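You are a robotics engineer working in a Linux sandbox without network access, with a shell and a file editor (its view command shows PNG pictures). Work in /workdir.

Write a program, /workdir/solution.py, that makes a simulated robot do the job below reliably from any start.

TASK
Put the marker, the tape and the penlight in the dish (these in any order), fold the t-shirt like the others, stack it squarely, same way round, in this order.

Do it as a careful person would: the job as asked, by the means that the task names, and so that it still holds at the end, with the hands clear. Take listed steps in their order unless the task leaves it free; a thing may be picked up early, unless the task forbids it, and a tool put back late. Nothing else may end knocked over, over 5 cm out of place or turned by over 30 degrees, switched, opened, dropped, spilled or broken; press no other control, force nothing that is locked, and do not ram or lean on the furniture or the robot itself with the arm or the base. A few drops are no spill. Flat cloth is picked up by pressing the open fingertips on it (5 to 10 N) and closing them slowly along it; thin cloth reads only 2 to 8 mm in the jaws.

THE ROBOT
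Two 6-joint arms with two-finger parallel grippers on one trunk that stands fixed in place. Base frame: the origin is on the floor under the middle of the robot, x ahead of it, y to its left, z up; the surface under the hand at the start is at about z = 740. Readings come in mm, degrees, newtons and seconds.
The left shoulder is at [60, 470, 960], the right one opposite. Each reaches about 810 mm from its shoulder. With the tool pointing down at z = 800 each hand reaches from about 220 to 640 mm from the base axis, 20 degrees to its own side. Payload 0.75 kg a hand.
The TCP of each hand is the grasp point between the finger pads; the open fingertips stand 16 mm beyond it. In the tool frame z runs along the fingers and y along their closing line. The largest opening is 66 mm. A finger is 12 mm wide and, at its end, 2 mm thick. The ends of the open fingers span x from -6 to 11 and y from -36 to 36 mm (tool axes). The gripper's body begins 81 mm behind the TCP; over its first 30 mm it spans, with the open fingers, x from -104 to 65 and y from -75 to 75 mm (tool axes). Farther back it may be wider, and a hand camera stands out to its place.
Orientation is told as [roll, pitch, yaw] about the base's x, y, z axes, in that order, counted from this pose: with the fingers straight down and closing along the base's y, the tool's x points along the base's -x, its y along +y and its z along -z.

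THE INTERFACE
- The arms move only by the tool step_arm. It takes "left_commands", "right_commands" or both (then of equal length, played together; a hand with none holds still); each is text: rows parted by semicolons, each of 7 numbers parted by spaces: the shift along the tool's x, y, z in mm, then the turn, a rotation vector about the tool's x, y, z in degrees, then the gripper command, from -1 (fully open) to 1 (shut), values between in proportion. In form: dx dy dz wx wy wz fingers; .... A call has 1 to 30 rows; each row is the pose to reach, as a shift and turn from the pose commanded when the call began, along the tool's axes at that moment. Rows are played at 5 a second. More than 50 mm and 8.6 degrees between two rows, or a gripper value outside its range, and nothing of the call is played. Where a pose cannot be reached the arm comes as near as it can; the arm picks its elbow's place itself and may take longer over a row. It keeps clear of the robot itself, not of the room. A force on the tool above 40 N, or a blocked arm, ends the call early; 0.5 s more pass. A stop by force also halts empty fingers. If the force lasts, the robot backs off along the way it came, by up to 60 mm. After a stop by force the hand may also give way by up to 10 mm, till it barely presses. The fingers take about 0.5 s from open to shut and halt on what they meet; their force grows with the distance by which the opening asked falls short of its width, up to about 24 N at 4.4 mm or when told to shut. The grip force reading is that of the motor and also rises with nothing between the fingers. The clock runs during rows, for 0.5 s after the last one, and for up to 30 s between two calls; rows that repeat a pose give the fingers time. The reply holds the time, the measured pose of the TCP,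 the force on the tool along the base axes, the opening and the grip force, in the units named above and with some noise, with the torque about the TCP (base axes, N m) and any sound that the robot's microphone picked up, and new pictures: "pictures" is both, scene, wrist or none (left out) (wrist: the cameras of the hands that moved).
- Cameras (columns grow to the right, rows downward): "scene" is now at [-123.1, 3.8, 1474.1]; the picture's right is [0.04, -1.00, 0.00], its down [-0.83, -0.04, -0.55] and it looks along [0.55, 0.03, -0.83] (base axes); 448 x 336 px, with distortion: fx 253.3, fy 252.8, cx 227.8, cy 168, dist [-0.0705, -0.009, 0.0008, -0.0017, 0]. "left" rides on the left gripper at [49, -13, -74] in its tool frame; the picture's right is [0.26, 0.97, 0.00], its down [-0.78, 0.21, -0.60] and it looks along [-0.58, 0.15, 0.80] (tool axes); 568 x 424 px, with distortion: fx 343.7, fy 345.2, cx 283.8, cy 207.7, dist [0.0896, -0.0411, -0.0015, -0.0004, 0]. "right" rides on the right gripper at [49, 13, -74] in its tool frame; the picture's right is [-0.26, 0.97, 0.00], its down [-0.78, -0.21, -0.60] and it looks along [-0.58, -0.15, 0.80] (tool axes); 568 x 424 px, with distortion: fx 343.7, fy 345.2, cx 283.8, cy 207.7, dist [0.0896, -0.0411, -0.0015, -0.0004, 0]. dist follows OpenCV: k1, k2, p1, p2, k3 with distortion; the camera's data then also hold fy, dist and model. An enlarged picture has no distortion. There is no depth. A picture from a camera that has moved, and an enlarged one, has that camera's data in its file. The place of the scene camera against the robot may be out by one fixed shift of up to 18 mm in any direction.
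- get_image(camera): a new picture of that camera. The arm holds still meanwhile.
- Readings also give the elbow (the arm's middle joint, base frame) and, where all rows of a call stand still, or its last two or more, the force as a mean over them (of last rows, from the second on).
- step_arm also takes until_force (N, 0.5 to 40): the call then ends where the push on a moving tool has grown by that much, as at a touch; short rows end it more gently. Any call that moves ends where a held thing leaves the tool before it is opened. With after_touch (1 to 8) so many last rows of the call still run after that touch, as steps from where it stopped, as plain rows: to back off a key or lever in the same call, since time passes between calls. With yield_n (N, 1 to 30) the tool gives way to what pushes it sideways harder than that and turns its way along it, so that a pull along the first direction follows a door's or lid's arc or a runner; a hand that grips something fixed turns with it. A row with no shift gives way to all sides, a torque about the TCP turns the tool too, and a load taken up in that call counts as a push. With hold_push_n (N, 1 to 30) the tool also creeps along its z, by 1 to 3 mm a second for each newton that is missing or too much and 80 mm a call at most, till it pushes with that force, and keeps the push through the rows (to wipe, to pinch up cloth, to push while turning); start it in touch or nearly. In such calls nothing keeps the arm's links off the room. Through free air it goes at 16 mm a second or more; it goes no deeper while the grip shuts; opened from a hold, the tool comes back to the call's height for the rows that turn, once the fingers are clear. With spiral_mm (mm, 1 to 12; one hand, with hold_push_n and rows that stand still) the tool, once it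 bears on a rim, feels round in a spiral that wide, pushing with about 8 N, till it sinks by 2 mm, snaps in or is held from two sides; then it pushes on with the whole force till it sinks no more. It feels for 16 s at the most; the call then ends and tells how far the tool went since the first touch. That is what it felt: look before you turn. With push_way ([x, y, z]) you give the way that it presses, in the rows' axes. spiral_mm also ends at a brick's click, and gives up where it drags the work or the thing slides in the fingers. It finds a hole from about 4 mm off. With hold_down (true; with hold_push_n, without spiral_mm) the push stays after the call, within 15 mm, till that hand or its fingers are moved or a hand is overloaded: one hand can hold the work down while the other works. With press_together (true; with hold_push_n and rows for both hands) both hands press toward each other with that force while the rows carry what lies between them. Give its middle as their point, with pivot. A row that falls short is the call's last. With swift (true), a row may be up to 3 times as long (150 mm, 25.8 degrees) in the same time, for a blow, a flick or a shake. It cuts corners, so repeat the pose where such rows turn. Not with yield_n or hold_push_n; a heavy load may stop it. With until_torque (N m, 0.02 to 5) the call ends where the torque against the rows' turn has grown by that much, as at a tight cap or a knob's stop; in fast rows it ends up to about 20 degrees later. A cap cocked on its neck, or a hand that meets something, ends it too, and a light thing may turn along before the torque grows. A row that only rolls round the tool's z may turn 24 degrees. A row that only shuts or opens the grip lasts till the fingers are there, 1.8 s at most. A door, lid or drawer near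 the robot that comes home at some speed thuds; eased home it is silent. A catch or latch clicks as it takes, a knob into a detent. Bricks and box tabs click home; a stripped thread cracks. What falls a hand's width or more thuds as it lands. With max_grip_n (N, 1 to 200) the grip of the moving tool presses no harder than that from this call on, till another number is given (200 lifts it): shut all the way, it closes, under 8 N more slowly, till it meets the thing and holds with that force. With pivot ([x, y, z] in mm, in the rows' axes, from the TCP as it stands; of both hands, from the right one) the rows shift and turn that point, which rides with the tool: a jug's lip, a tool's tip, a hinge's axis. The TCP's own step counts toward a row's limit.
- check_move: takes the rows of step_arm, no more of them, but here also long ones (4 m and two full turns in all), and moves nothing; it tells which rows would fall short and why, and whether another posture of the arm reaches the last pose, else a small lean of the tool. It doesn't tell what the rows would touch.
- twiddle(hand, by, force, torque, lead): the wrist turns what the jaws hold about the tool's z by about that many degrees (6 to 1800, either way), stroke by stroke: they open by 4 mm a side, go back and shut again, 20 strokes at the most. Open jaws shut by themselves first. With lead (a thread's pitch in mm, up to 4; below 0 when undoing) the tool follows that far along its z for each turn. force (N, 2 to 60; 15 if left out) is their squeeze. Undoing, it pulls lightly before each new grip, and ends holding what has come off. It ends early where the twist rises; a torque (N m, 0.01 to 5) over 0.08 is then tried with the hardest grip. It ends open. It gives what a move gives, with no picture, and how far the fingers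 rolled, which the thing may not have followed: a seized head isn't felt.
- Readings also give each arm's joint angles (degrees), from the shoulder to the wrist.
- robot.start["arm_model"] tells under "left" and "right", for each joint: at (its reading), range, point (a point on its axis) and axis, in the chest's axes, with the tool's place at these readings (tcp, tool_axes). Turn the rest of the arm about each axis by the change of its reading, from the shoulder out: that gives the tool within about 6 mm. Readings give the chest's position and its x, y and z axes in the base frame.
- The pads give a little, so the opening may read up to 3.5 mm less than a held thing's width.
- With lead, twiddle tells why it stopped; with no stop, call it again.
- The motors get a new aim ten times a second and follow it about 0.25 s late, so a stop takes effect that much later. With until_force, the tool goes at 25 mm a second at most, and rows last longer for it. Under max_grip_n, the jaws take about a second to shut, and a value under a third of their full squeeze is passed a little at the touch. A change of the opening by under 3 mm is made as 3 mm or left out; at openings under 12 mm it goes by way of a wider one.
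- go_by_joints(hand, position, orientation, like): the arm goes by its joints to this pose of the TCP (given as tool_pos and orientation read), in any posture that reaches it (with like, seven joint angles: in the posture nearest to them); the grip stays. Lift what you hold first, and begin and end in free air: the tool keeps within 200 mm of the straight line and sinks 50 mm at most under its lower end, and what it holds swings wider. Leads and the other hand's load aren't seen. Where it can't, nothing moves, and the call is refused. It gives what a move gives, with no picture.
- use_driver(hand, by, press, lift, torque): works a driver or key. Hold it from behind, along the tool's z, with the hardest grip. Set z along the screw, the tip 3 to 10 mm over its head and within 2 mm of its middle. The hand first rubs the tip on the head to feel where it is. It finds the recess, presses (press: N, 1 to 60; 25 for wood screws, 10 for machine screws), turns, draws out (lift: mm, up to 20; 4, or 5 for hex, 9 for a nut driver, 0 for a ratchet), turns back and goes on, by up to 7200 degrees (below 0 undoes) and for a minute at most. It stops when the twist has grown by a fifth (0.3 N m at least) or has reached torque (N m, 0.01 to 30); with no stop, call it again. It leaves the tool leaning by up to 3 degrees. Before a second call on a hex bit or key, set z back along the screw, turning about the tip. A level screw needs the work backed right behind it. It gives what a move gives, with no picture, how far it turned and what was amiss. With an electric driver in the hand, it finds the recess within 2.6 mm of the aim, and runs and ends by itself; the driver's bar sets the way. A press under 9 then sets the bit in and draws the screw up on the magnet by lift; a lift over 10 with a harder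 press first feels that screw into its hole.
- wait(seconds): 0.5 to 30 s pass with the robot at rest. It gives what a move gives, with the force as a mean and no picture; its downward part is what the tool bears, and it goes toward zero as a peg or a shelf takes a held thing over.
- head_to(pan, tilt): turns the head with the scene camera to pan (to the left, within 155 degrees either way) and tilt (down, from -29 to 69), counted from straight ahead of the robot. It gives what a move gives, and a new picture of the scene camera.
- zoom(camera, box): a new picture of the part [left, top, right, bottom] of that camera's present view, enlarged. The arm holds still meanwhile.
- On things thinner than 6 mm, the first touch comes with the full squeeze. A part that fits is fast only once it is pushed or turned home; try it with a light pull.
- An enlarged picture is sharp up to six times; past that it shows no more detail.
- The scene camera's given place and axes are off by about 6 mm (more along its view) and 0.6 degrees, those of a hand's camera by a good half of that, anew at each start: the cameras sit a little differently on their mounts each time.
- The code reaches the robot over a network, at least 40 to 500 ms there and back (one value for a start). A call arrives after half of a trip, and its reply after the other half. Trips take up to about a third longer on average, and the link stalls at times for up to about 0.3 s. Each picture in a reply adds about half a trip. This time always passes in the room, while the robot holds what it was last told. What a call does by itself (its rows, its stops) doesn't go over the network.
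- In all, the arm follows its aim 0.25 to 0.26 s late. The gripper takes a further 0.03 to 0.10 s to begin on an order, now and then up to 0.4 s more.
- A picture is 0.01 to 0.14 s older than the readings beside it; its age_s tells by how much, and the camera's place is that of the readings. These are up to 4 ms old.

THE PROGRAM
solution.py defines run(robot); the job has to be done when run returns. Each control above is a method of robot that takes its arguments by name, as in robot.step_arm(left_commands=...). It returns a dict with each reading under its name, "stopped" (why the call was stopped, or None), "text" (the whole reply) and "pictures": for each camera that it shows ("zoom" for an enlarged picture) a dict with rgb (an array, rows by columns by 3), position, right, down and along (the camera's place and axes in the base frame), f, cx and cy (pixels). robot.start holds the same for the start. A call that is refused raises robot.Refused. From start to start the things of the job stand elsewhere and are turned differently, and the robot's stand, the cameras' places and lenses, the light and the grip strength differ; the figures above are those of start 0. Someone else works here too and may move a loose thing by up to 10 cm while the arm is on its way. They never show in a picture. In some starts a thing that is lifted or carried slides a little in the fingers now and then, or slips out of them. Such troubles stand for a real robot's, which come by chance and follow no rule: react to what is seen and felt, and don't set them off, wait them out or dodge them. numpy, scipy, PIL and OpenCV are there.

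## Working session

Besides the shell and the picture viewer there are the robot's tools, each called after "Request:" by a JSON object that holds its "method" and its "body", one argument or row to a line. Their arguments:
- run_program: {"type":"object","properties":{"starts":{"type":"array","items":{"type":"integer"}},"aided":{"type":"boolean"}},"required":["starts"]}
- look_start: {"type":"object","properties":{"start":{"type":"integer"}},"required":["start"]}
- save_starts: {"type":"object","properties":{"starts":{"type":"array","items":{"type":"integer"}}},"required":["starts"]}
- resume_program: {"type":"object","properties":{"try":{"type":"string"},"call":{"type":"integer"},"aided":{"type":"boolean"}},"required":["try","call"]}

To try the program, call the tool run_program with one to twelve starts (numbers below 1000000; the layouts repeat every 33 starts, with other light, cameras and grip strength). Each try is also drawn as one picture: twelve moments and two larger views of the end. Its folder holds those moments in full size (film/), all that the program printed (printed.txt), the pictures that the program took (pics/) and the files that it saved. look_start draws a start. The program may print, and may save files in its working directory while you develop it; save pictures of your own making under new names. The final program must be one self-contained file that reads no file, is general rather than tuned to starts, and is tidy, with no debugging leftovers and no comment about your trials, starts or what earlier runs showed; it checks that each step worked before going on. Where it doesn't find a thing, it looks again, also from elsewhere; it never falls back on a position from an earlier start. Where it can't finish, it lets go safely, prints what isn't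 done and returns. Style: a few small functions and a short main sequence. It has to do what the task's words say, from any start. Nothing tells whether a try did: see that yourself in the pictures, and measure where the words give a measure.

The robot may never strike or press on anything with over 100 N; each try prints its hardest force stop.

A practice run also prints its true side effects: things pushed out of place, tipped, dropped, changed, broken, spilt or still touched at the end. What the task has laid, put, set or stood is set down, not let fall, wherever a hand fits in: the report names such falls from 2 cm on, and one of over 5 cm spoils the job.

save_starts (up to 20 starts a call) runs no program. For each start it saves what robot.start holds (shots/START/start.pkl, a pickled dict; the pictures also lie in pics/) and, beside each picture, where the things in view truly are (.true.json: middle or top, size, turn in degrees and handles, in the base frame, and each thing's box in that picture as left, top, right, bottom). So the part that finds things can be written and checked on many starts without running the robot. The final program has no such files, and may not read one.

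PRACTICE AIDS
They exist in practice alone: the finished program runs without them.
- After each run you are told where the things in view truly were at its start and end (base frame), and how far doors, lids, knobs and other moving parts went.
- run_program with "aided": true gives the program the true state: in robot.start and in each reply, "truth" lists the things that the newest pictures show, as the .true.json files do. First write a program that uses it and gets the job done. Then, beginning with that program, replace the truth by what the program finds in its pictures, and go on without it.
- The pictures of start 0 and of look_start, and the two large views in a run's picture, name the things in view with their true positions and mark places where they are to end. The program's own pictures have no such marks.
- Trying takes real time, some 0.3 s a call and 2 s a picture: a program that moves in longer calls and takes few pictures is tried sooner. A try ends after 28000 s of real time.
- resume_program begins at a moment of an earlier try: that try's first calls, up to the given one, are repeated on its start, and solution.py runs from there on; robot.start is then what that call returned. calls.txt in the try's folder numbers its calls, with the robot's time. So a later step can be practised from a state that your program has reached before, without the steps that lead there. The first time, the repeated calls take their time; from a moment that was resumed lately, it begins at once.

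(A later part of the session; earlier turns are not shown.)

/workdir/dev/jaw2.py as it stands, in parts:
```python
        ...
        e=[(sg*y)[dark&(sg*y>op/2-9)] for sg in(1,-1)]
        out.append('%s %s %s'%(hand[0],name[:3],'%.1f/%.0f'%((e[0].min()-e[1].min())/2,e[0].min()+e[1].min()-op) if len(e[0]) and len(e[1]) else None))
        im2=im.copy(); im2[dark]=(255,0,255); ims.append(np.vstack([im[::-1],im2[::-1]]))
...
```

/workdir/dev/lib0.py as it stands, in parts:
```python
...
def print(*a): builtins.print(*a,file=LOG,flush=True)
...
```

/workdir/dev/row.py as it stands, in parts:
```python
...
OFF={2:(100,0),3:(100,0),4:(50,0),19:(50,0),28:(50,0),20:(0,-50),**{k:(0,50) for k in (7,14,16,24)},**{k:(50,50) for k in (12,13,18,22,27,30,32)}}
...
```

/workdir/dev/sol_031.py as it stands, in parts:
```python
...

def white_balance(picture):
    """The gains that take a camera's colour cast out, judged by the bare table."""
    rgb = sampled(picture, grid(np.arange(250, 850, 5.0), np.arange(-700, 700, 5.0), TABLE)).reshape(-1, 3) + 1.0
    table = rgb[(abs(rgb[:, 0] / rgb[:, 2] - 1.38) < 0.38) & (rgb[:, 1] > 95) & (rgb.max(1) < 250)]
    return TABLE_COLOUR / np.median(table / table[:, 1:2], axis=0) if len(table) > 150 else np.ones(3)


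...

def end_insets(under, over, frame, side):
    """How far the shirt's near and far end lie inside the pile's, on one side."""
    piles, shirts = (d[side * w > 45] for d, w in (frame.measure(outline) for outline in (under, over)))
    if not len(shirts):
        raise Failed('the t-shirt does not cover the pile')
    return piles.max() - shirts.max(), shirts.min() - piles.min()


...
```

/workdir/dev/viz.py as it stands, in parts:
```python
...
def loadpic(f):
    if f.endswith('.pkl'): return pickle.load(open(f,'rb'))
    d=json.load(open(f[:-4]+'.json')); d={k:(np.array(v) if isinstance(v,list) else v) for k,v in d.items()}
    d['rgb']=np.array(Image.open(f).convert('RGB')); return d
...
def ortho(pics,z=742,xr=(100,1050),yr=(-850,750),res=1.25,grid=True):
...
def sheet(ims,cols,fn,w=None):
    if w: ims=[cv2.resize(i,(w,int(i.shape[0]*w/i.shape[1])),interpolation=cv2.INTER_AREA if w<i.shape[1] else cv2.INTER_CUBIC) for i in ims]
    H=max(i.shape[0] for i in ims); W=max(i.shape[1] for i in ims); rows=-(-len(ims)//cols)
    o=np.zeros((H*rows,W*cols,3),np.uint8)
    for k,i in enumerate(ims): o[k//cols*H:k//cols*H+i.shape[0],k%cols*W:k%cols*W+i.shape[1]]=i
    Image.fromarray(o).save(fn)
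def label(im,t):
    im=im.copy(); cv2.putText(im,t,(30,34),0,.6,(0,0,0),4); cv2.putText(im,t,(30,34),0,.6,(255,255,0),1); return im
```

Request:
{"method": "run_program", "body": {
  "starts": [2013,2014,2015,2016,2017,2018,2019,2020,2021,2022,2023,2024],
  "aided": false
}}

```text
start 2013: the program ran to its end; ended at 458 s after 280 calls; force stops 0; side effects: none; picture: runs/031_start2013/film.png
truly, at the start (base frame, mm): marker middle [273.0, -326.0, 751.0], turned -13.0 degrees; dish top [314.0, 303.0, 744.0], turned -106.0 degrees; tape middle [431.0, -345.0, 753.0], turned -73.0 degrees; penlight middle [623.0, 333.0, 749.0], turned 114.0 degrees; work t-shirt middle [490.0, -58.0, 750.0], its own corners (two of the hem, then the upper outer ends) [[252.0, -292.0, 742.0], [181.0, 175.0, 750.0], [569.0, 280.0, 747.0], [679.0, -398.0, 744.0]], the middle of its top edge [723.0, -59.0, 742.0], 73% lying open
truly, at the end (base frame, mm): marker middle [300.0, 266.0, 755.0], turned 166.0 degrees; dish top [310.0, 305.0, 744.0], turned -104.0 degrees; tape middle [362.0, 298.0, 757.0], turned -15.0 degrees; penlight middle [291.0, 350.0, 753.0], turned 166.0 degrees; work t-shirt middle [369.0, -580.0, 792.0], its own corners (two of the hem, then the upper outer ends) [[484.0, -468.0, 804.0], [468.0, -689.0, 788.0], [412.0, -536.0, 786.0], [363.0, -477.0, 780.0]], the middle of its top edge [559.0, -580.0, 781.0], 30% lying open; folded t-shirt middle [382.0, -585.0, 769.0], turned -88.0 degrees; folded t-shirt middle [399.0, -591.0, 749.0], turned -91.0 degrees
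The job is done.

start 2014: the program ran to its end; ended at 365 s after 276 calls; force stops 0; side effects: none; picture: runs/031_start2014/film.png
truly, at the start (base frame, mm): marker middle [333.0, -344.0, 751.0], turned 27.0 degrees; dish top [308.0, 309.0, 744.0], turned -91.0 degrees; tape middle [462.0, -349.0, 753.0], turned -96.0 degrees; penlight middle [543.0, 386.0, 749.0], turned -2.0 degrees; work t-shirt middle [490.0, -58.0, 750.0], its own corners (two of the hem, then the upper outer ends) [[252.0, -292.0, 742.0], [181.0, 175.0, 750.0], [569.0, 280.0, 747.0], [679.0, -398.0, 744.0]], the middle of its top edge [723.0, -59.0, 742.0], 73% lying open; dish middle [308.0, 309.0, 755.0], turned -91.0 degrees
truly, at the end (base frame, mm): marker middle [300.0, 271.0, 755.0], turned -178.0 degrees; dish top [308.0, 310.0, 744.0], turned -89.0 degrees; tape middle [356.0, 320.0, 757.0], turned 0.0 degrees; penlight middle [276.0, 348.0, 753.0], turned 2.0 degrees; work t-shirt middle [369.0, -587.0, 792.0], its own corners (two of the hem, then the upper outer ends) [[485.0, -477.0, 805.0], [482.0, -693.0, 790.0], [394.0, -544.0, 791.0], [350.0, -526.0, 780.0]], the middle of its top edge [561.0, -593.0, 781.0], 29% lying open; folded t-shirt middle [381.0, -585.0, 769.0], turned -89.0 degrees; folded t-shirt middle [399.0, -591.0, 749.0], turned -91.0 degrees
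The job is done.

start 2015: the program ran to its end; ended at 385 s after 282 calls; force stops 1, the hardest at 40 N; side effects: none; picture: runs/031_start2015/film.png
truly, at the start (base frame, mm): marker middle [390.0, -339.0, 751.0], turned 3.0 degrees; dish top [413.0, 285.0, 744.0], turned -76.0 degrees; tape middle [511.0, -370.0, 753.0], turned -51.0 degrees; penlight middle [606.0, 350.0, 749.0], turned 158.0 degrees; work t-shirt middle [590.0, -58.0, 750.0], its own corners (two of the hem, then the upper outer ends) [[352.0, -292.0, 742.0], [281.0, 175.0, 750.0], [669.0, 280.0, 747.0], [779.0, -398.0, 744.0]], the middle of its top edge [823.0, -59.0, 742.0], 73% lying open; dish middle [413.0, 285.0, 755.0], turned -76.0 degrees
truly, at the end (base frame, mm): marker middle [412.0, 254.0, 755.0], turned -172.0 degrees; dish top [408.0, 290.0, 744.0], turned -79.0 degrees; tape middle [458.0, 313.0, 757.0], turned -169.0 degrees; penlight middle [372.0, 328.0, 753.0], turned -160.0 degrees; work t-shirt middle [471.0, -587.0, 793.0], its own corners (two of the hem, then the upper outer ends) [[583.0, -483.0, 804.0], [600.0, -706.0, 789.0], [463.0, -658.0, 780.0], [443.0, -464.0, 780.0]], the middle of its top edge [656.0, -606.0, 781.0], 30% lying open; folded t-shirt middle [482.0, -585.0, 769.0], turned -89.0 degrees; folded t-shirt middle [500.0, -591.0, 749.0], turned -91.0 degrees
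Stopped, as an edge of the t-shirt lies 29 mm from the pile's. Not made sure of: stacking it squarely, putting the full dish back.

start 2016: the program ran to its end; ended at 397 s after 337 calls; force stops 1, the hardest at 40 N; side effects: none; picture: runs/031_start2016/film.png
truly, at the start (base frame, mm): marker middle [372.0, -355.0, 751.0], turned -23.0 degrees; dish top [417.0, 321.0, 744.0], turned -78.0 degrees; tape middle [497.0, -373.0, 753.0], turned -81.0 degrees; penlight middle [583.0, 362.0, 749.0], turned -50.0 degrees; work t-shirt middle [590.0, -58.0, 750.0], its own corners (two of the hem, then the upper outer ends) [[352.0, -292.0, 742.0], [281.0, 175.0, 750.0], [669.0, 280.0, 747.0], [779.0, -398.0, 744.0]], the middle of its top edge [823.0, -59.0, 742.0], 73% lying open; dish middle [417.0, 321.0, 755.0], turned -78.0 degrees
truly, at the end (base frame, mm): marker middle [427.0, 280.0, 755.0], turned -167.0 degrees; dish top [421.0, 320.0, 744.0], turned -77.0 degrees; tape middle [472.0, 336.0, 757.0], turned 11.0 degrees; penlight middle [384.0, 348.0, 753.0], turned 12.0 degrees; work t-shirt middle [465.0, -578.0, 792.0], its own corners (two of the hem, then the upper outer ends) [[585.0, -461.0, 797.0], [578.0, -696.0, 787.0], [507.0, -536.0, 787.0], [441.0, -470.0, 780.0]], the middle of its top edge [649.0, -577.0, 781.0], 29% lying open; folded t-shirt middle [480.0, -583.0, 769.0], turned -88.0 degrees; folded t-shirt middle [497.0, -588.0, 749.0], turned -90.0 degrees
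The job is done.

start 2017: the program ran to its end; ended at 348 s after 266 calls; force stops 0; side effects: none; picture: runs/031_start2017/film.png
truly, at the start (base frame, mm): marker middle [333.0, -336.0, 751.0], turned 21.0 degrees; dish top [358.0, 297.0, 744.0], turned -87.0 degrees; tape middle [522.0, -369.0, 753.0], turned -98.0 degrees; penlight middle [615.0, 398.0, 749.0], turned -59.0 degrees; work t-shirt middle [540.0, -58.0, 750.0], its own corners (two of the hem, then the upper outer ends) [[302.0, -292.0, 742.0], [231.0, 175.0, 750.0], [619.0, 280.0, 747.0], [729.0, -398.0, 744.0]], the middle of its top edge [773.0, -59.0, 742.0], 73% lying open; dish middle [358.0, 297.0, 755.0], turned -87.0 degrees
truly, at the end (base frame, mm): marker middle [343.0, 257.0, 755.0], turned 180.0 degrees; dish top [352.0, 296.0, 744.0], turned -89.0 degrees; tape middle [401.0, 304.0, 757.0], turned -2.0 degrees; penlight middle [320.0, 333.0, 753.0], turned 1.0 degrees; work t-shirt middle [423.0, -590.0, 793.0], its own corners (two of the hem, then the upper outer ends) [[539.0, -489.0, 799.0], [522.0, -700.0, 792.0], [456.0, -532.0, 782.0], [397.0, -541.0, 780.0]], the middle of its top edge [605.0, -596.0, 781.0], 27% lying open; folded t-shirt middle [432.0, -586.0, 769.0], turned -89.0 degrees; folded t-shirt middle [450.0, -592.0, 749.0], turned -91.0 degrees
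The job is done.

start 2018: the program ran to its end; ended at 342 s after 284 calls; force stops 0; side effects: none; picture: runs/031_start2018/film.png
truly, at the start (base frame, mm): marker middle [279.0, -356.0, 751.0], turned 4.0 degrees; dish top [315.0, 272.0, 744.0], turned -83.0 degrees; tape middle [470.0, -362.0, 753.0], turned -109.0 degrees; penlight middle [568.0, 382.0, 749.0], turned -2.0 degrees; work t-shirt middle [490.0, -58.0, 750.0], its own corners (two of the hem, then the upper outer ends) [[252.0, -292.0, 742.0], [181.0, 175.0, 750.0], [569.0, 280.0, 747.0], [679.0, -398.0, 744.0]], the middle of its top edge [723.0, -59.0, 742.0], 73% lying open; dish middle [315.0, 272.0, 755.0], turned -83.0 degrees
truly, at the end (base frame, mm): marker middle [333.0, 233.0, 755.0], turned -170.0 degrees; dish top [324.0, 274.0, 744.0], turned -81.0 degrees; tape middle [377.0, 283.0, 757.0], turned 7.0 degrees; penlight middle [288.0, 306.0, 753.0], turned 10.0 degrees; work t-shirt middle [366.0, -583.0, 792.0], its own corners (two of the hem, then the upper outer ends) [[474.0, -455.0, 787.0], [489.0, -708.0, 793.0], [411.0, -539.0, 788.0], [369.0, -540.0, 786.0]], the middle of its top edge [551.0, -579.0, 781.0], 29% lying open; folded t-shirt middle [381.0, -584.0, 769.0], turned -88.0 degrees; folded t-shirt middle [399.0, -590.0, 749.0], turned -91.0 degrees
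The job is done.

start 2019: the program ran to its end; ended at 358 s after 285 calls; force stops 0; side effects: none; picture: runs/031_start2019/film.png
truly, at the start (base frame, mm): marker middle [342.0, -344.0, 751.0], turned 10.0 degrees; dish top [311.0, 273.0, 744.0], turned -85.0 degrees; tape middle [479.0, -344.0, 753.0], turned -97.0 degrees; penlight middle [440.0, 259.0, 749.0], turned -96.0 degrees; work t-shirt middle [490.0, -58.0, 750.0], its own corners (two of the hem, then the upper outer ends) [[252.0, -292.0, 742.0], [181.0, 175.0, 750.0], [569.0, 280.0, 747.0], [679.0, -398.0, 744.0]], the middle of its top edge [723.0, -59.0, 742.0], 73% lying open; dish middle [311.0, 273.0, 755.0], turned -85.0 degrees; folded t-shirt middle [382.0, -586.0, 769.0], turned -89.0 degrees; folded t-shirt middle [400.0, -593.0, 749.0], turned -91.0 degrees
truly, at the end (base frame, mm): marker middle [326.0, 239.0, 755.0], turned -169.0 degrees; dish top [322.0, 277.0, 744.0], turned -80.0 degrees; tape middle [374.0, 289.0, 757.0], turned 9.0 degrees; penlight middle [286.0, 312.0, 753.0], turned 11.0 degrees; work t-shirt middle [370.0, -587.0, 792.0], its own corners (two of the hem, then the upper outer ends) [[478.0, -462.0, 798.0], [488.0, -693.0, 786.0], [413.0, -530.0, 784.0], [369.0, -525.0, 780.0]], the middle of its top edge [560.0, -591.0, 781.0], 29% lying open; folded t-shirt middle [382.0, -586.0, 769.0], turned -89.0 degrees; folded t-shirt middle [400.0, -592.0, 749.0], turned -91.0 degrees
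The job is done.

start 2020: the program ran to its end; ended at 366 s after 282 calls; force stops 0; side effects: none; picture: runs/031_start2020/film.png
truly, at the start (base frame, mm): marker middle [269.0, -334.0, 751.0], turned -2.0 degrees; dish top [297.0, 370.0, 744.0], turned -84.0 degrees; tape middle [453.0, -322.0, 753.0], turned -82.0 degrees; penlight middle [487.0, 429.0, 749.0], turned 98.0 degrees; work t-shirt middle [490.0, -8.0, 750.0], its own corners (two of the hem, then the upper outer ends) [[252.0, -242.0, 742.0], [181.0, 225.0, 750.0], [569.0, 330.0, 747.0], [679.0, -348.0, 744.0]], the middle of its top edge [723.0, -9.0, 742.0], 73% lying open; dish middle [297.0, 370.0, 755.0], turned -84.0 degrees
truly, at the end (base frame, mm): marker middle [300.0, 341.0, 755.0], turned -176.0 degrees; dish top [297.0, 376.0, 744.0], turned -86.0 degrees; tape middle [350.0, 392.0, 757.0], turned 1.0 degrees; penlight middle [271.0, 412.0, 753.0], turned -175.0 degrees; work t-shirt middle [363.0, -531.0, 792.0], its own corners (two of the hem, then the upper outer ends) [[479.0, -414.0, 794.0], [478.0, -649.0, 789.0], [389.0, -497.0, 791.0], [357.0, -460.0, 780.0]], the middle of its top edge [548.0, -540.0, 781.0], 29% lying open; folded t-shirt middle [382.0, -535.0, 769.0], turned -89.0 degrees; folded t-shirt middle [400.0, -541.0, 749.0], turned -91.0 degrees; dish middle [297.0, 376.0, 755.0], turned -86.0 degrees
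The job is done.

start 2021: the program ran to its end; ended at 378 s after 285 calls; force stops 0; side effects: none; picture: runs/031_start2021/film.png
truly, at the start (base frame, mm): marker middle [296.0, -342.0, 751.0], turned -32.0 degrees; dish top [356.0, 277.0, 744.0], turned -100.0 degrees; tape middle [476.0, -343.0, 753.0], turned -84.0 degrees; penlight middle [559.0, 372.0, 749.0], turned -119.0 degrees; work t-shirt middle [490.0, -58.0, 750.0], its own corners (two of the hem, then the upper outer ends) [[252.0, -292.0, 742.0], [181.0, 175.0, 750.0], [569.0, 280.0, 747.0], [679.0, -398.0, 744.0]], the middle of its top edge [723.0, -59.0, 742.0], 73% lying open; dish middle [356.0, 277.0, 755.0], turned -100.0 degrees
truly, at the end (base frame, mm): marker middle [350.0, 237.0, 755.0], turned 172.0 degrees; dish top [354.0, 278.0, 744.0], turned -98.0 degrees; tape middle [407.0, 272.0, 757.0], turned -10.0 degrees; penlight middle [331.0, 314.0, 753.0], turned 171.0 degrees; work t-shirt middle [370.0, -585.0, 792.0], its own corners (two of the hem, then the upper outer ends) [[481.0, -467.0, 791.0], [504.0, -704.0, 787.0], [406.0, -542.0, 785.0], [355.0, -476.0, 780.0]], the middle of its top edge [558.0, -592.0, 781.0], 29% lying open; folded t-shirt middle [382.0, -586.0, 769.0], turned -89.0 degrees; folded t-shirt middle [400.0, -592.0, 749.0], turned -91.0 degrees
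The job is done.

start 2022: the program ran to its end; ended at 388 s after 281 calls; force stops 0; side effects: none; picture: runs/031_start2022/film.png
truly, at the start (base frame, mm): marker middle [306.0, -332.0, 751.0], turned -23.0 degrees; dish top [313.0, 294.0, 744.0], turned -98.0 degrees; tape middle [469.0, -342.0, 753.0], turned -92.0 degrees; penlight middle [603.0, 339.0, 749.0], turned 177.0 degrees; work t-shirt middle [490.0, -58.0, 750.0], its own corners (two of the hem, then the upper outer ends) [[252.0, -292.0, 742.0], [181.0, 175.0, 750.0], [569.0, 280.0, 747.0], [679.0, -398.0, 744.0]], the middle of its top edge [723.0, -59.0, 742.0], 73% lying open
truly, at the end (base frame, mm): marker middle [313.0, 256.0, 755.0], turned 179.0 degrees; dish top [319.0, 296.0, 744.0], turned -94.0 degrees; tape middle [372.0, 299.0, 757.0], turned -3.0 degrees; penlight middle [292.0, 336.0, 753.0], turned 178.0 degrees; work t-shirt middle [372.0, -586.0, 792.0], its own corners (two of the hem, then the upper outer ends) [[484.0, -466.0, 789.0], [480.0, -696.0, 789.0], [420.0, -546.0, 788.0], [360.0, -489.0, 781.0]], the middle of its top edge [559.0, -580.0, 781.0], 29% lying open; folded t-shirt middle [381.0, -585.0, 769.0], turned -89.0 degrees; folded t-shirt middle [400.0, -592.0, 749.0], turned -91.0 degrees
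The job is done.

start 2023: the program ran to its end; ended at 419 s after 308 calls; force stops 0; side effects: none; picture: runs/031_start2023/film.png
truly, at the start (base frame, mm): marker middle [321.0, -360.0, 751.0], turned -7.0 degrees; dish top [308.0, 309.0, 744.0], turned -90.0 degrees; tape middle [455.0, -359.0, 753.0], turned -78.0 degrees; penlight middle [507.0, 360.0, 749.0], turned 9.0 degrees; work t-shirt middle [490.0, -58.0, 750.0], its own corners (two of the hem, then the upper outer ends) [[252.0, -292.0, 742.0], [181.0, 175.0, 750.0], [569.0, 280.0, 747.0], [679.0, -398.0, 744.0]], the middle of its top edge [723.0, -59.0, 742.0], 73% lying open; dish middle [308.0, 309.0, 755.0], turned -90.0 degrees
truly, at the end (base frame, mm): marker middle [303.0, 267.0, 755.0], turned 178.0 degrees; dish top [308.0, 308.0, 744.0], turned -91.0 degrees; tape middle [356.0, 313.0, 757.0], turned 179.0 degrees; penlight middle [279.0, 351.0, 753.0], turned 3.0 degrees; work t-shirt middle [375.0, -585.0, 792.0], its own corners (two of the hem, then the upper outer ends) [[476.0, -458.0, 796.0], [487.0, -673.0, 788.0], [406.0, -533.0, 791.0], [366.0, -515.0, 780.0]], the middle of its top edge [567.0, -587.0, 781.0], 29% lying open; folded t-shirt middle [382.0, -585.0, 769.0], turned -89.0 degrees; folded t-shirt middle [400.0, -591.0, 749.0], turned -91.0 degrees
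The job is done.

start 2024: the program ran to its end; ended at 388 s after 281 calls; force stops 0; side effects: none; picture: runs/031_start2024/film.png
truly, at the start (base frame, mm): marker middle [270.0, -320.0, 751.0], turned 10.0 degrees; dish top [323.0, 278.0, 744.0], turned -99.0 degrees; tape middle [450.0, -333.0, 753.0], turned -97.0 degrees; penlight middle [519.0, 427.0, 749.0], turned 70.0 degrees; work t-shirt middle [490.0, -58.0, 750.0], its own corners (two of the hem, then the upper outer ends) [[252.0, -292.0, 742.0], [181.0, 175.0, 750.0], [569.0, 280.0, 747.0], [679.0, -398.0, 744.0]], the middle of its top edge [723.0, -59.0, 742.0], 73% lying open; dish middle [323.0, 278.0, 755.0], turned -99.0 degrees
truly, at the end (base frame, mm): marker middle [296.0, 239.0, 755.0], turned 165.0 degrees; dish top [312.0, 277.0, 744.0], turned -102.0 degrees; tape middle [361.0, 277.0, 757.0], turned -14.0 degrees; penlight middle [290.0, 323.0, 753.0], turned -14.0 degrees; work t-shirt middle [377.0, -588.0, 793.0], its own corners (two of the hem, then the upper outer ends) [[497.0, -477.0, 801.0], [474.0, -693.0, 788.0], [410.0, -531.0, 785.0], [373.0, -546.0, 784.0]], the middle of its top edge [569.0, -592.0, 780.0], 28% lying open; folded t-shirt middle [381.0, -585.0, 769.0], turned -89.0 degrees; folded t-shirt middle [399.0, -592.0, 749.0], turned -91.0 degrees
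The job is done.
```

```bash
cd /workdir; ls runs/031_start2013 runs/031_start2013/film; ls runs/031_start2013/pics | tail -30; tail -30 runs/031_start2013/calls.txt | cut -c1-160; cat dev/row.py | head -40
```

```text
runs/031_start2013:
calls.txt
film
film.png
pics
printed.txt
solution.py

runs/031_start2013/film:
00_0s.png
01_22s.png
02_48s.png
03_71s.png
04_98s.png
05_123s.png
06_163s.png
07_203s.png
08_251s.png
09_312s.png
10_386s.png
11_458s.png
251_zoom.json
251_zoom.png
259_zoom.json
259_zoom.png
261_zoom.json
261_zoom.png
266_zoom.json
266_zoom.png
267_zoom.json
267_zoom.png
285_zoom.json
285_zoom.png
287_zoom.json
287_zoom.png
308_zoom.json
308_zoom.png
310_zoom.json
310_zoom.png
311_zoom.json
311_zoom.png
313_zoom.json
313_zoom.png
315_zoom.json
315_zoom.png
318_zoom.json
318_zoom.png
322_zoom.json
322_zoom.png
323_zoom.json
323_zoom.png
251 408.5 s step_arm
252 410.6 s step_arm
253 412.2 s step_arm
254 413.7 s step_arm
255 415.3 s step_arm
256 417.8 s step_arm
257 419.4 s step_arm
258 420.9 s step_arm
259 424.6 s step_arm
260 426.5 s step_arm
261 428.1 s step_arm
262 429.8 s step_arm
263 431.4 s step_arm
264 434.7 s step_arm
265 436.3 s step_arm
266 436.7 s zoom
267 439.3 s step_arm
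268 439.7 s zoom
269 440.4 s zoom
270 444.0 s step_arm
271 444.4 s zoom
272 446.6 s step_arm
273 447.1 s zoom
274 449.6 s step_arm
275 451.2 s step_arm
276 451.6 s zoom
277 455.0 s step_arm
278 456.4 s step_arm
279 456.8 s zoom
280 457.4 s zoom
from viz import *
OFF={2:(100,0),3:(100,0),4:(50,0),19:(50,0),28:(50,0),20:(0,-50),**{k:(0,50) for k in (7,14,16,24)},**{k:(50,50) for k in (12,13,18,22,27,30,32)}}
def tile(f,n,s,w):
    p=loadpic(f); ox,oy=OFF.get(s%33,(0,0))
    if n.startswith('end'): im=ortho([p],z=795,xr=(160+ox,600+ox),yr=(-820+oy,-380+oy),res=440/w,grid=False); cv2.rectangle(im,(int(63*w/440),int(32*w/440)),(int(349*w/440),int(404*w/440)),(255,255,255),1)
    elif n=='flap': im=ortho([p],z=750,xr=(170+ox,610+ox),yr=(-290+oy,150+oy),res=440/w,grid=False)
    elif n=='dragged': im=ortho([p],z=750,xr=(170+ox,610+ox),yr=(-580+oy,-140+oy),res=440/w,grid=False)
    elif n.startswith('rawturn'): im=ortho([p],z=800,xr=(160+ox,660+ox),yr=(-720+oy,-220+oy),res=500/w,grid=False)
    elif n in('half','init','freed'): im=ortho([p],z=745,xr=(150,930),yr=(-450+oy,330+oy),res=780/w,grid=False)
    else: im=cv2.resize(p['rgb'],(w,int(w*p['rgb'].shape[0]/p['rgb'].shape[1])),interpolation=cv2.INTER_AREA)
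    o=np.zeros((w,w,3),np.uint8); im=im[:w,:w]; o[:im.shape[0],:im.shape[1]]=im; cv2.putText(o,f'{s} {n}',(3,12),0,.42,(0,0,0),3); cv2.putText(o,f'{s} {n}',(3,12),0,.42,(255,255,0),1); return o
if __name__=='__main__':
    run,starts,names,cols=sys.argv[1],sys.argv[2].split(','),sys.argv[3].split(','),int(sys.argv[4]); w=int(sys.argv[5]) if len(sys.argv)>5 else 1440//cols; ims=[]
    for s in starts:
        for n in names:
            f=sorted(glob.glob(f'../runs/{run}_start{s}/[0-9]*_{n}.pkl'))
            ims.append(tile(f[-1],n,int(s),w) if f else np.zeros((w,w,3),np.uint8))
    sheet(ims,cols,'out/b.png')
```

View /workdir/runs/031_start2015/film.png

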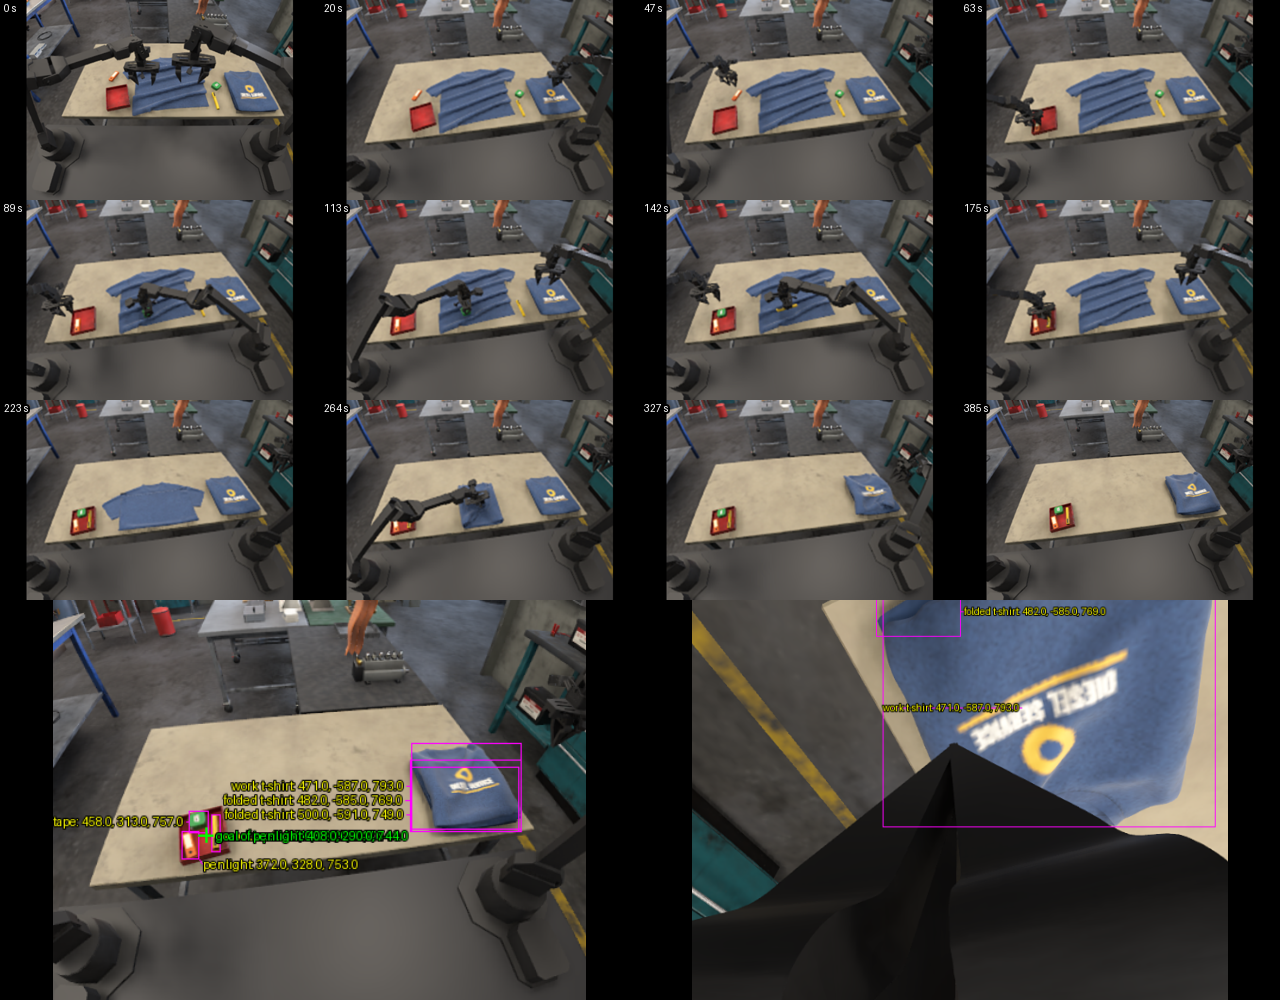

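```bash
cd /workdir/dev; cat viz.py | head -60; cat wv.py; cat ../runs/031_start2013/pics/308_zoom.json
```

```text
import pickle,json,sys,glob,numpy as np,cv2
from PIL import Image
def loadpic(f):
    if f.endswith('.pkl'): return pickle.load(open(f,'rb'))
    d=json.load(open(f[:-4]+'.json')); d={k:(np.array(v) if isinstance(v,list) else v) for k,v in d.items()}
    d['rgb']=np.array(Image.open(f).convert('RGB')); return d
def project(p,P):
    d=np.asarray(P,float)-p['position']; z=d@p['along']; z=np.where(z>1,z,np.nan)
    x=d@p['right']/z; y=d@p['down']/z
    if 'dist' in p:
        k1,k2,p1,p2,k3=p['dist']; r=x*x+y*y; r=np.where(r<2,r,np.nan); f=1+k1*r+k2*r*r+k3*r**3
        x,y=x*f+2*p1*x*y+p2*(r+2*x*x),y*f+p1*(r+2*y*y)+2*p2*x*y
    return np.stack([p['cx']+p['f']*x,p['cy']+p.get('fy',p['f'])*y],-1)
def ortho(pics,z=742,xr=(100,1050),yr=(-850,750),res=1.25,grid=True):
    xs=np.arange(xr[1],xr[0],-res); ys=np.arange(yr[1],yr[0],-res)
    X,Y=np.meshgrid(xs,ys,indexing='ij'); out=np.zeros(X.shape+(3,),np.uint8)
    for p in pics:
        uv=np.nan_to_num(project(p,np.stack([X,Y,X*0+z],-1)),nan=-9).astype(np.float32)-0.0
        h,w=p['rgb'].shape[:2]; ok=(uv[...,0]>=0)&(uv[...,0]<w-1)&(uv[...,1]>=0)&(uv[...,1]<h-1)
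        out[ok]=cv2.remap(p['rgb'],uv[...,0],uv[...,1],cv2.INTER_CUBIC)[ok]
    if grid:
        g=out.copy()
        for x in range(int(np.ceil(xr[0]/100))*100,xr[1],100):
            r=int((xr[1]-x)/res); cv2.line(g,(0,r),(g.shape[1],r),(255,255,255),1); cv2.putText(out,str(x),(2,r-2),0,.4,(255,255,0),1); cv2.putText(g,str(x),(2,r-2),0,.4,(255,255,0),1)
        for y in range(int(np.ceil(yr[0]/100))*100,yr[1],100):
            c=int((yr[1]-y)/res); cv2.line(g,(c,0),(c,g.shape[0]),(255,255,255),1); cv2.putText(out,str(y),(c+2,12),0,.4,(255,255,0),1); cv2.putText(g,str(y),(c+2,12),0,.4,(255,255,0),1)
        out=cv2.addWeighted(out,.75,g,.25,0)
    return out
def sheet(ims,cols,fn,w=None):
    if w: ims=[cv2.resize(i,(w,int(i.shape[0]*w/i.shape[1])),interpolation=cv2.INTER_AREA if w<i.shape[1] else cv2.INTER_CUBIC) for i in ims]
    H=max(i.shape[0] for i in ims); W=max(i.shape[1] for i in ims); rows=-(-len(ims)//cols)
    o=np.zeros((H*rows,W*cols,3),np.uint8)
    for k,i in enumerate(ims): o[k//cols*H:k//cols*H+i.shape[0],k%cols*W:k%cols*W+i.shape[1]]=i
    Image.fromarray(o).save(fn)
def label(im,t):
    im=im.copy(); cv2.putText(im,t,(30,34),0,.6,(0,0,0),4); cv2.putText(im,t,(30,34),0,.6,(255,255,0),1); return im
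# wrist views as plan pictures with the detected outlines: wv.py RUN starts rounds cols
from row import *
import os,re
src=open('/workdir/solution.py').read(); cwd=os.getcwd(); os.chdir('/tmp/mock'); G={}; exec(src,G); os.chdir(cwd)
run=sys.argv[1]; ims=[]; w=int(sys.argv[5]) if len(sys.argv)>5 else 400
for s in sys.argv[2].split(','):
    d=f'../runs/{run}_start{s}/'; l=[l for l in open(d+'log.txt') if '] pile [' in l][0]
    v=[float(x) for x in re.findall(r'-?\d+\.?\d*',l[7:])]; pile=G['Pile'](G['Frame'](v[:2],v[2]),*v[3:6]); ox,oy=OFF.get(int(s)%33,(0,0))
    W={-1:sorted(glob.glob(d+'*wpile0.pkl')),1:sorted(glob.glob(d+'*wpile1.pkl'))}
    for r in map(int,sys.argv[3].split(',')):
        if r>=len(W[1])-1: ims.append(np.zeros((w,w,3),np.uint8)); continue
        r=r%(len(W[1])-1); out=np.zeros((w,w,3),np.uint8); res=440/w
        for side in (-1,1):
            b,c=loadpic(W[side][0]),loadpic(W[side][r+1]); under,over=G['outlines_on_pile'](b,c,pile,side)
            sh=under[0]-G['patches_on'](pile,b,G['tint'](b)<0.78,pile.top-8)[0]
            im=ortho([c],z=pile.top+17,xr=(160+ox-sh[0],600+ox-sh[0]),yr=(-805+oy-sh[1],-365+oy-sh[1]),res=res,grid=False)[:w,:w].copy()
            im=np.clip(im*(130/np.median(im[im[...,2]>im[...,0]*1.3][:,2])),0,255).astype(np.uint8)
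            for o,col in ((under,(255,0,0)),(over,(0,255,0))):
                cv2.polylines(im,[np.int32(np.c_[(-365+oy-o[:,1])/res,(600+ox-o[:,0])/res])],True,col,1)
            sl=slice(0,w//2) if side>0 else slice(w//2,w); out[:,sl]=im[:,sl]
        ims.append(label(out,f'{s} r{r}'))
sheet(ims,int(sys.argv[4]),'out/b.png')
{"position": [377.0, -549.9, 1162.0], "right": [1.0, -0.0032, -0.0081], "down": [0.0023, -0.8059, 0.5921], "along": [-0.0084, -0.592, -0.8059], "f": 352.0, "cx": 283.4, "cy": 205.9, "age_s": 0.025}
```

```bash
cd /workdir/dev; cat > uw.py <<'E'
# unaided runs: uw.py RUN starts rounds cols w [noline]
from row import *
import os,re
src=open('/workdir/dev/sol_031.py').read(); G={}; exec(src,G)
def wrists(d):
    fs=[]
    for f in sorted(glob.glob(d+'pics/*_zoom.json')):
        j=json.load(open(f))
        if 1120<j['position'][2]<1200 and j['position'][1]<-200: fs.append(f[:-5]+'.png')
    return {-1:fs[0::2],1:fs[1::2]}
def load(f,gain=None):
    p=loadpic(f)
    if gain is not None: p['rgb']=np.clip(p['rgb']*gain,0,255).astype(np.uint8)
    return p
def setup(run,s):
    d=f'../runs/{run}_start{s}/'; ox,oy=OFF.get(int(s)%33,(0,0))
    pile=G['Pile'](G['Frame']((561+ox,-587+oy),0.3),354,279,774); W=wrists(d)
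    gain=G['white_balance'](loadpic(d+'pics/000_right.png')) if os.path.exists(d+'pics/000_right.png') else G['white_balance'](loadpic(W[1][0]))
    return pile,W,gain,ox,oy
if __name__=='__main__':
  run=sys.argv[1]; ims=[]; w=int(sys.argv[5]) if len(sys.argv)>5 else 400
  for s in sys.argv[2].split(','):
    pile,W,gain,ox,oy=setup(run,s); n=len(W[1])-1
    for r in map(int,sys.argv[3].split(',')):
        if r>=n or n<1: ims.append(np.zeros((w,w,3),np.uint8)); continue
        r=r%n; out=np.zeros((w,w,3),np.uint8); res=440/w; txt=''
        for side in (-1,1):
            b,c=load(W[side][0],gain),load(W[side][r+1],gain); under,over=G['outlines_on_pile'](b,c,pile,side)
            sh=under[0]-G['patches_on'](pile,b,G['tint'](b)<0.78,pile.top-8)[0]
            im=ortho([c],z=pile.top+17,xr=(160+ox-sh[0],600+ox-sh[0]),yr=(-805+oy-sh[1],-365+oy-sh[1]),res=res,grid=False)[:w,:w].copy()
            im=np.clip(im*(140/np.median(im[im[...,2]>im[...,0]*1.3][:,2])),0,255).astype(np.uint8)
            if len(sys.argv)<7:
              for o,col in ((under,(255,0,0)),):
                cv2.polylines(im,[np.int32(np.c_[(-365+oy-o[:,1])/res,(600+ox-o[:,0])/res])],True,col,1)
            sl=slice(0,w//2) if side>0 else slice(w//2,w); out[:,sl]=im[:,sl]
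            txt+=' %s %s %s'%('L' if side>0 else 'R',[round(G['inset'](under,over,pile.frame,d,side)) for d in (70,120,190,260,319)],[round(x) for x in G['end_insets'](under,over,pile.frame,side)])
        print(s,'r%d/%d'%(r,n),txt.replace(', ',','))
        ims.append(label(out,f'{s} r{r}'))
  sheet(ims,int(sys.argv[4]),'out/b.png')
E
python3 uw.py 031 $(seq -s, 2013 2024) -1 4 380
```

```text
2013 r1/2  R [3,0,-3,-5,-1] [3,-8] L [-6,-6,-6,-5,-7] [-5,-10]
2014 r1/2  R [-2,-4,9,0,3] [4,-9] L [3,-2,-8,-8,-15] [-1,-13]
2015 r1/2  R [-4,-11,-12,-4,4] [13,-15] L [-3,-4,-8,-11,-30] [3,-14]
2016 r2/3  R [4,-1,-5,-3,0] [0,-2] L [-2,-5,-5,-4,0] [-17,-4]
2017 r1/2  R [2,-1,1,6,11] [11,-8] L [12,8,4,-8,-6] [8,-12]
2018 r1/2  R [-1,-2,0,-3,1] [-4,-2] L [-10,-8,-8,-7,-7] [-14,-5]
2019 r1/2  R [2,1,-6,-4,2] [0,-7] L [-6,-8,-8,-1,3] [-4,-10]
2020 r1/2  R [0,-3,-6,-1,8] [0,5] L [-5,-4,-5,-5,-6] [-20,-3]
2021 r1/2  R [-4,-8,-11,-5,-2] [-4,-4] L [1,-5,-5,-6,-5] [-4,-9]
2022 r1/2  R [-3,-8,-6,-7,-2] [3,-10] L [-12,-5,-7,-7,-8] [-1,-9]
2023 r1/2  R [5,4,-1,-6,-4] [8,-10] L [-8,-8,-8,-9,-10] [-2,-9]
2024 r1/2  R [0,1,18,5,13] [2,-9] L [2,0,-8,0,-3] [4,-12]
```

View /workdir/dev/out/b.png

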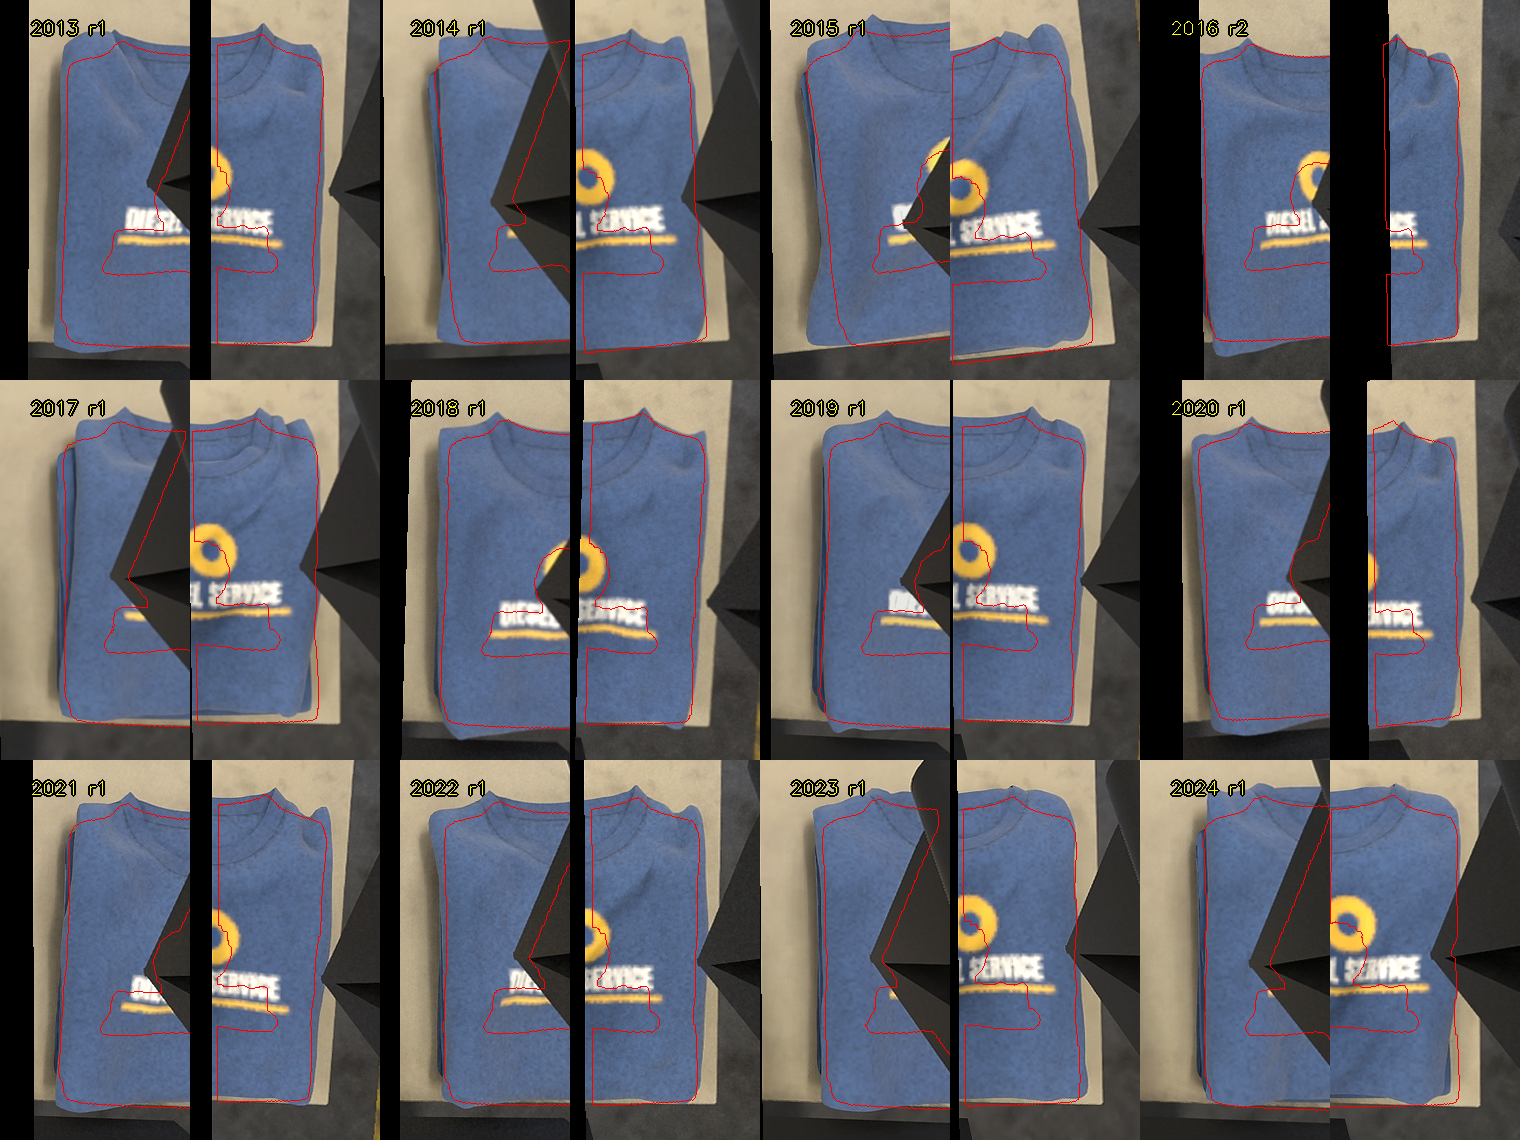

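```bash
cd /workdir/dev; python3 uw.py 031 2015,2023,2024 0,1 3 500 noline; cp out/b.png out/c.png; python3 - <<'E'
from row import *
import glob
d='../runs/031_start2015/'
calls=[l.split() for l in open(d+'calls.txt')]
zs=[c for c in calls if c[3]=='zoom']; fs=sorted(glob.glob(d+'pics/*_zoom.png'))
print(len(zs),len(fs))
for c,f in zip(zs,fs):
    if float(c[1])>170: print(c[0],c[1],f[-12:],np.round(loadpic(f)['position']))
E
```

```text
2015 r0/2  R [13,4,4,13,39] [6,1] L [-7,-13,-15,-20,-39] [7,-2]
2015 r1/2  R [-4,-11,-12,-4,4] [13,-15] L [-3,-4,-8,-11,-30] [3,-14]
2023 r0/2  R [22,13,9,12,24] [13,-17] L [-13,-11,-14,-15,-18] [4,-9]
2023 r1/2  R [5,4,-1,-6,-4] [8,-10] L [-8,-8,-8,-9,-10] [-2,-9]
2024 r0/2  R [22,13,8,10,13] [1,-11] L [-13,-12,-12,-6,-7] [-3,-6]
2024 r1/2  R [0,1,18,5,13] [2,-9] L [2,0,-8,0,-3] [4,-12]
90 90
147 171.4 172_zoom.png [-116.  -13. 1484.]
155 180.1 181_zoom.png [-116.  -13. 1484.]
156 180.4 182_zoom.png [-116.  -13. 1484.]
158 183.4 184_zoom.png [-116.  -13. 1484.]
166 197.4 194_zoom.png [-116.  -13. 1484.]
174 209.7 203_zoom.png [-116.  -13. 1484.]
176 211.1 205_zoom.png [-116.  -13. 1484.]
183 223.4 213_zoom.png [-116.  -13. 1484.]
184 223.8 214_zoom.png [-116.  -13. 1484.]
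191 241.9 222_zoom.png [-116.  -13. 1484.]
193 243.3 224_zoom.png [-116.  -13. 1484.]
197 250.3 229_zoom.png [-116.  -13. 1484.]
204 264.5 237_zoom.png [-116.  -13. 1484.]
206 265.9 239_zoom.png [-116.  -13. 1484.]
210 273.5 243_zoom.png [-116.  -13. 1484.]
213 278.3 246_zoom.png [ 472. -555. 1164.]
215 280.7 249_zoom.png [ 468. -354. 1172.]
217 284.0 251_zoom.png [-116.  -13. 1484.]
218 284.3 252_zoom.png [-116.  -13. 1484.]
225 297.1 260_zoom.png [-116.  -13. 1484.]
227 298.3 262_zoom.png [-116.  -13. 1484.]
232 304.6 267_zoom.png [-116.  -13. 1484.]
233 304.9 268_zoom.png [-116.  -13. 1484.]
249 331.5 286_zoom.png [ 472. -554. 1165.]
251 333.9 288_zoom.png [ 469. -352. 1168.]
270 366.5 309_zoom.png [ 472. -554. 1157.]
272 369.0 311_zoom.png [ 468. -353. 1159.]
274 372.2 313_zoom.png [-116.  -13. 1484.]
276 375.9 315_zoom.png [-116.  -13. 1484.]
278 377.7 317_zoom.png [-116.  -13. 1484.]
281 381.8 320_zoom.png [-116.  -13. 1484.]
```

View /workdir/dev/out/c.png

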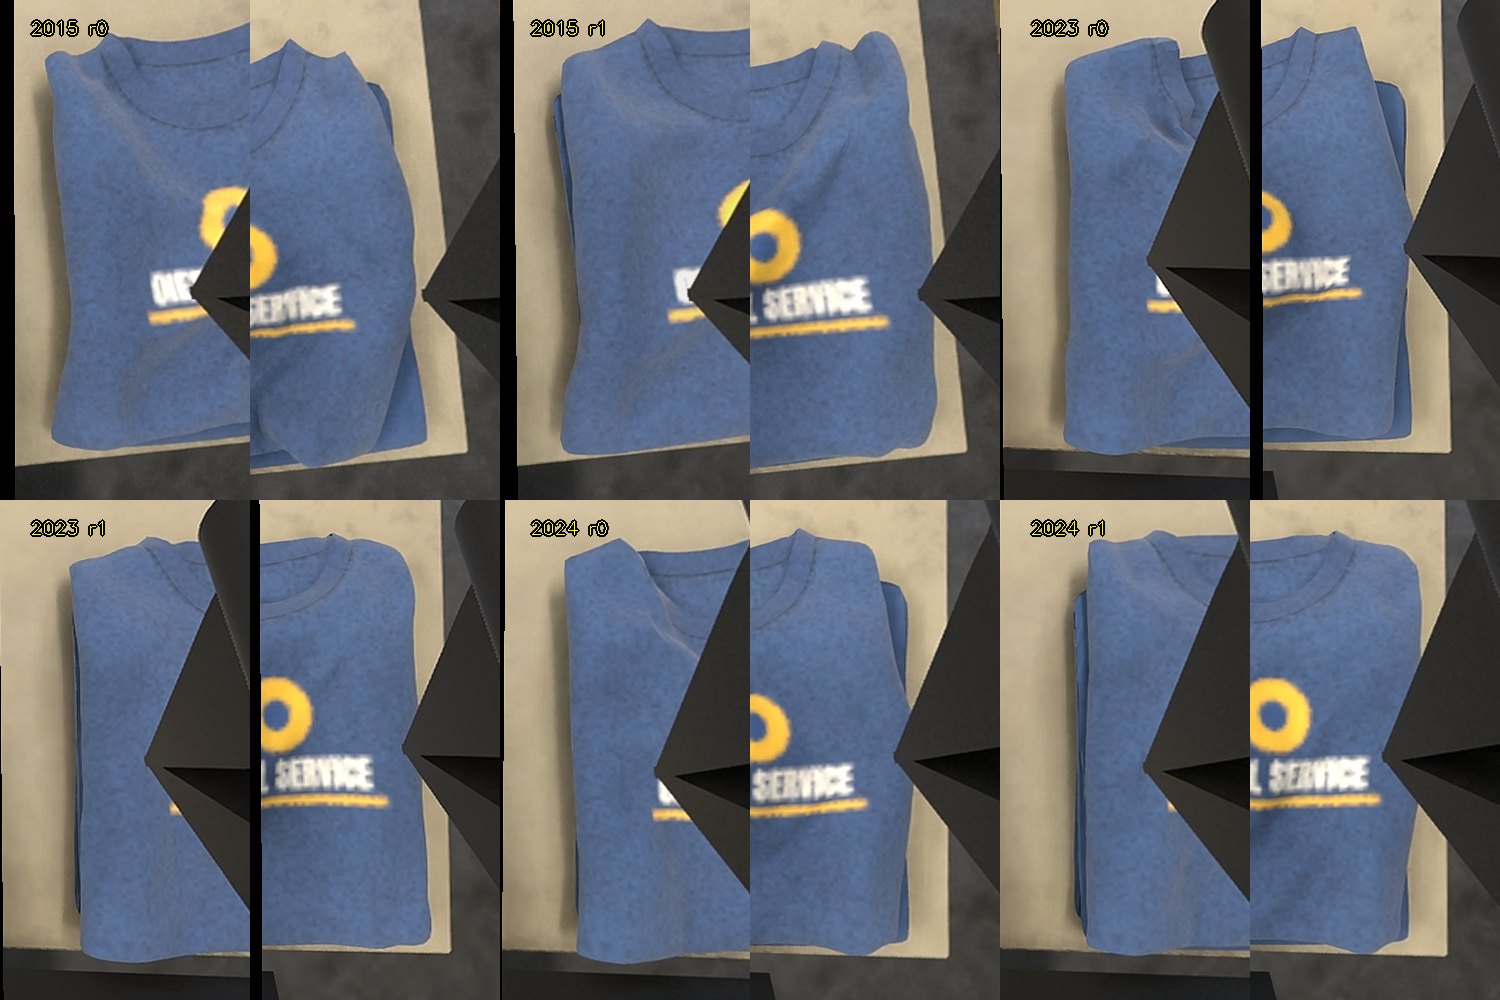

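```bash
cd /workdir/dev; python3 - <<'E'
from row import *
d='../runs/031_start2015/pics/'
ims=[]
for n,yr in ((214,(-450,330)),(222,(-400,200)),(229,(-350,350)),(237,(-300,300)),(243,(-350,250)),(260,(-600,0)),(262,(-600,0)),(267,(-600,0))):
    p=loadpic(d+f'{n}_zoom.png'); W=yr[1]-yr[0]
    ims.append(label(ortho([p],z=748,xr=(480-W//2,480+W//2),yr=yr,res=W/380),str(n)))
sheet(ims,4,'out/b.png')
E
```

```text
(no output)
```

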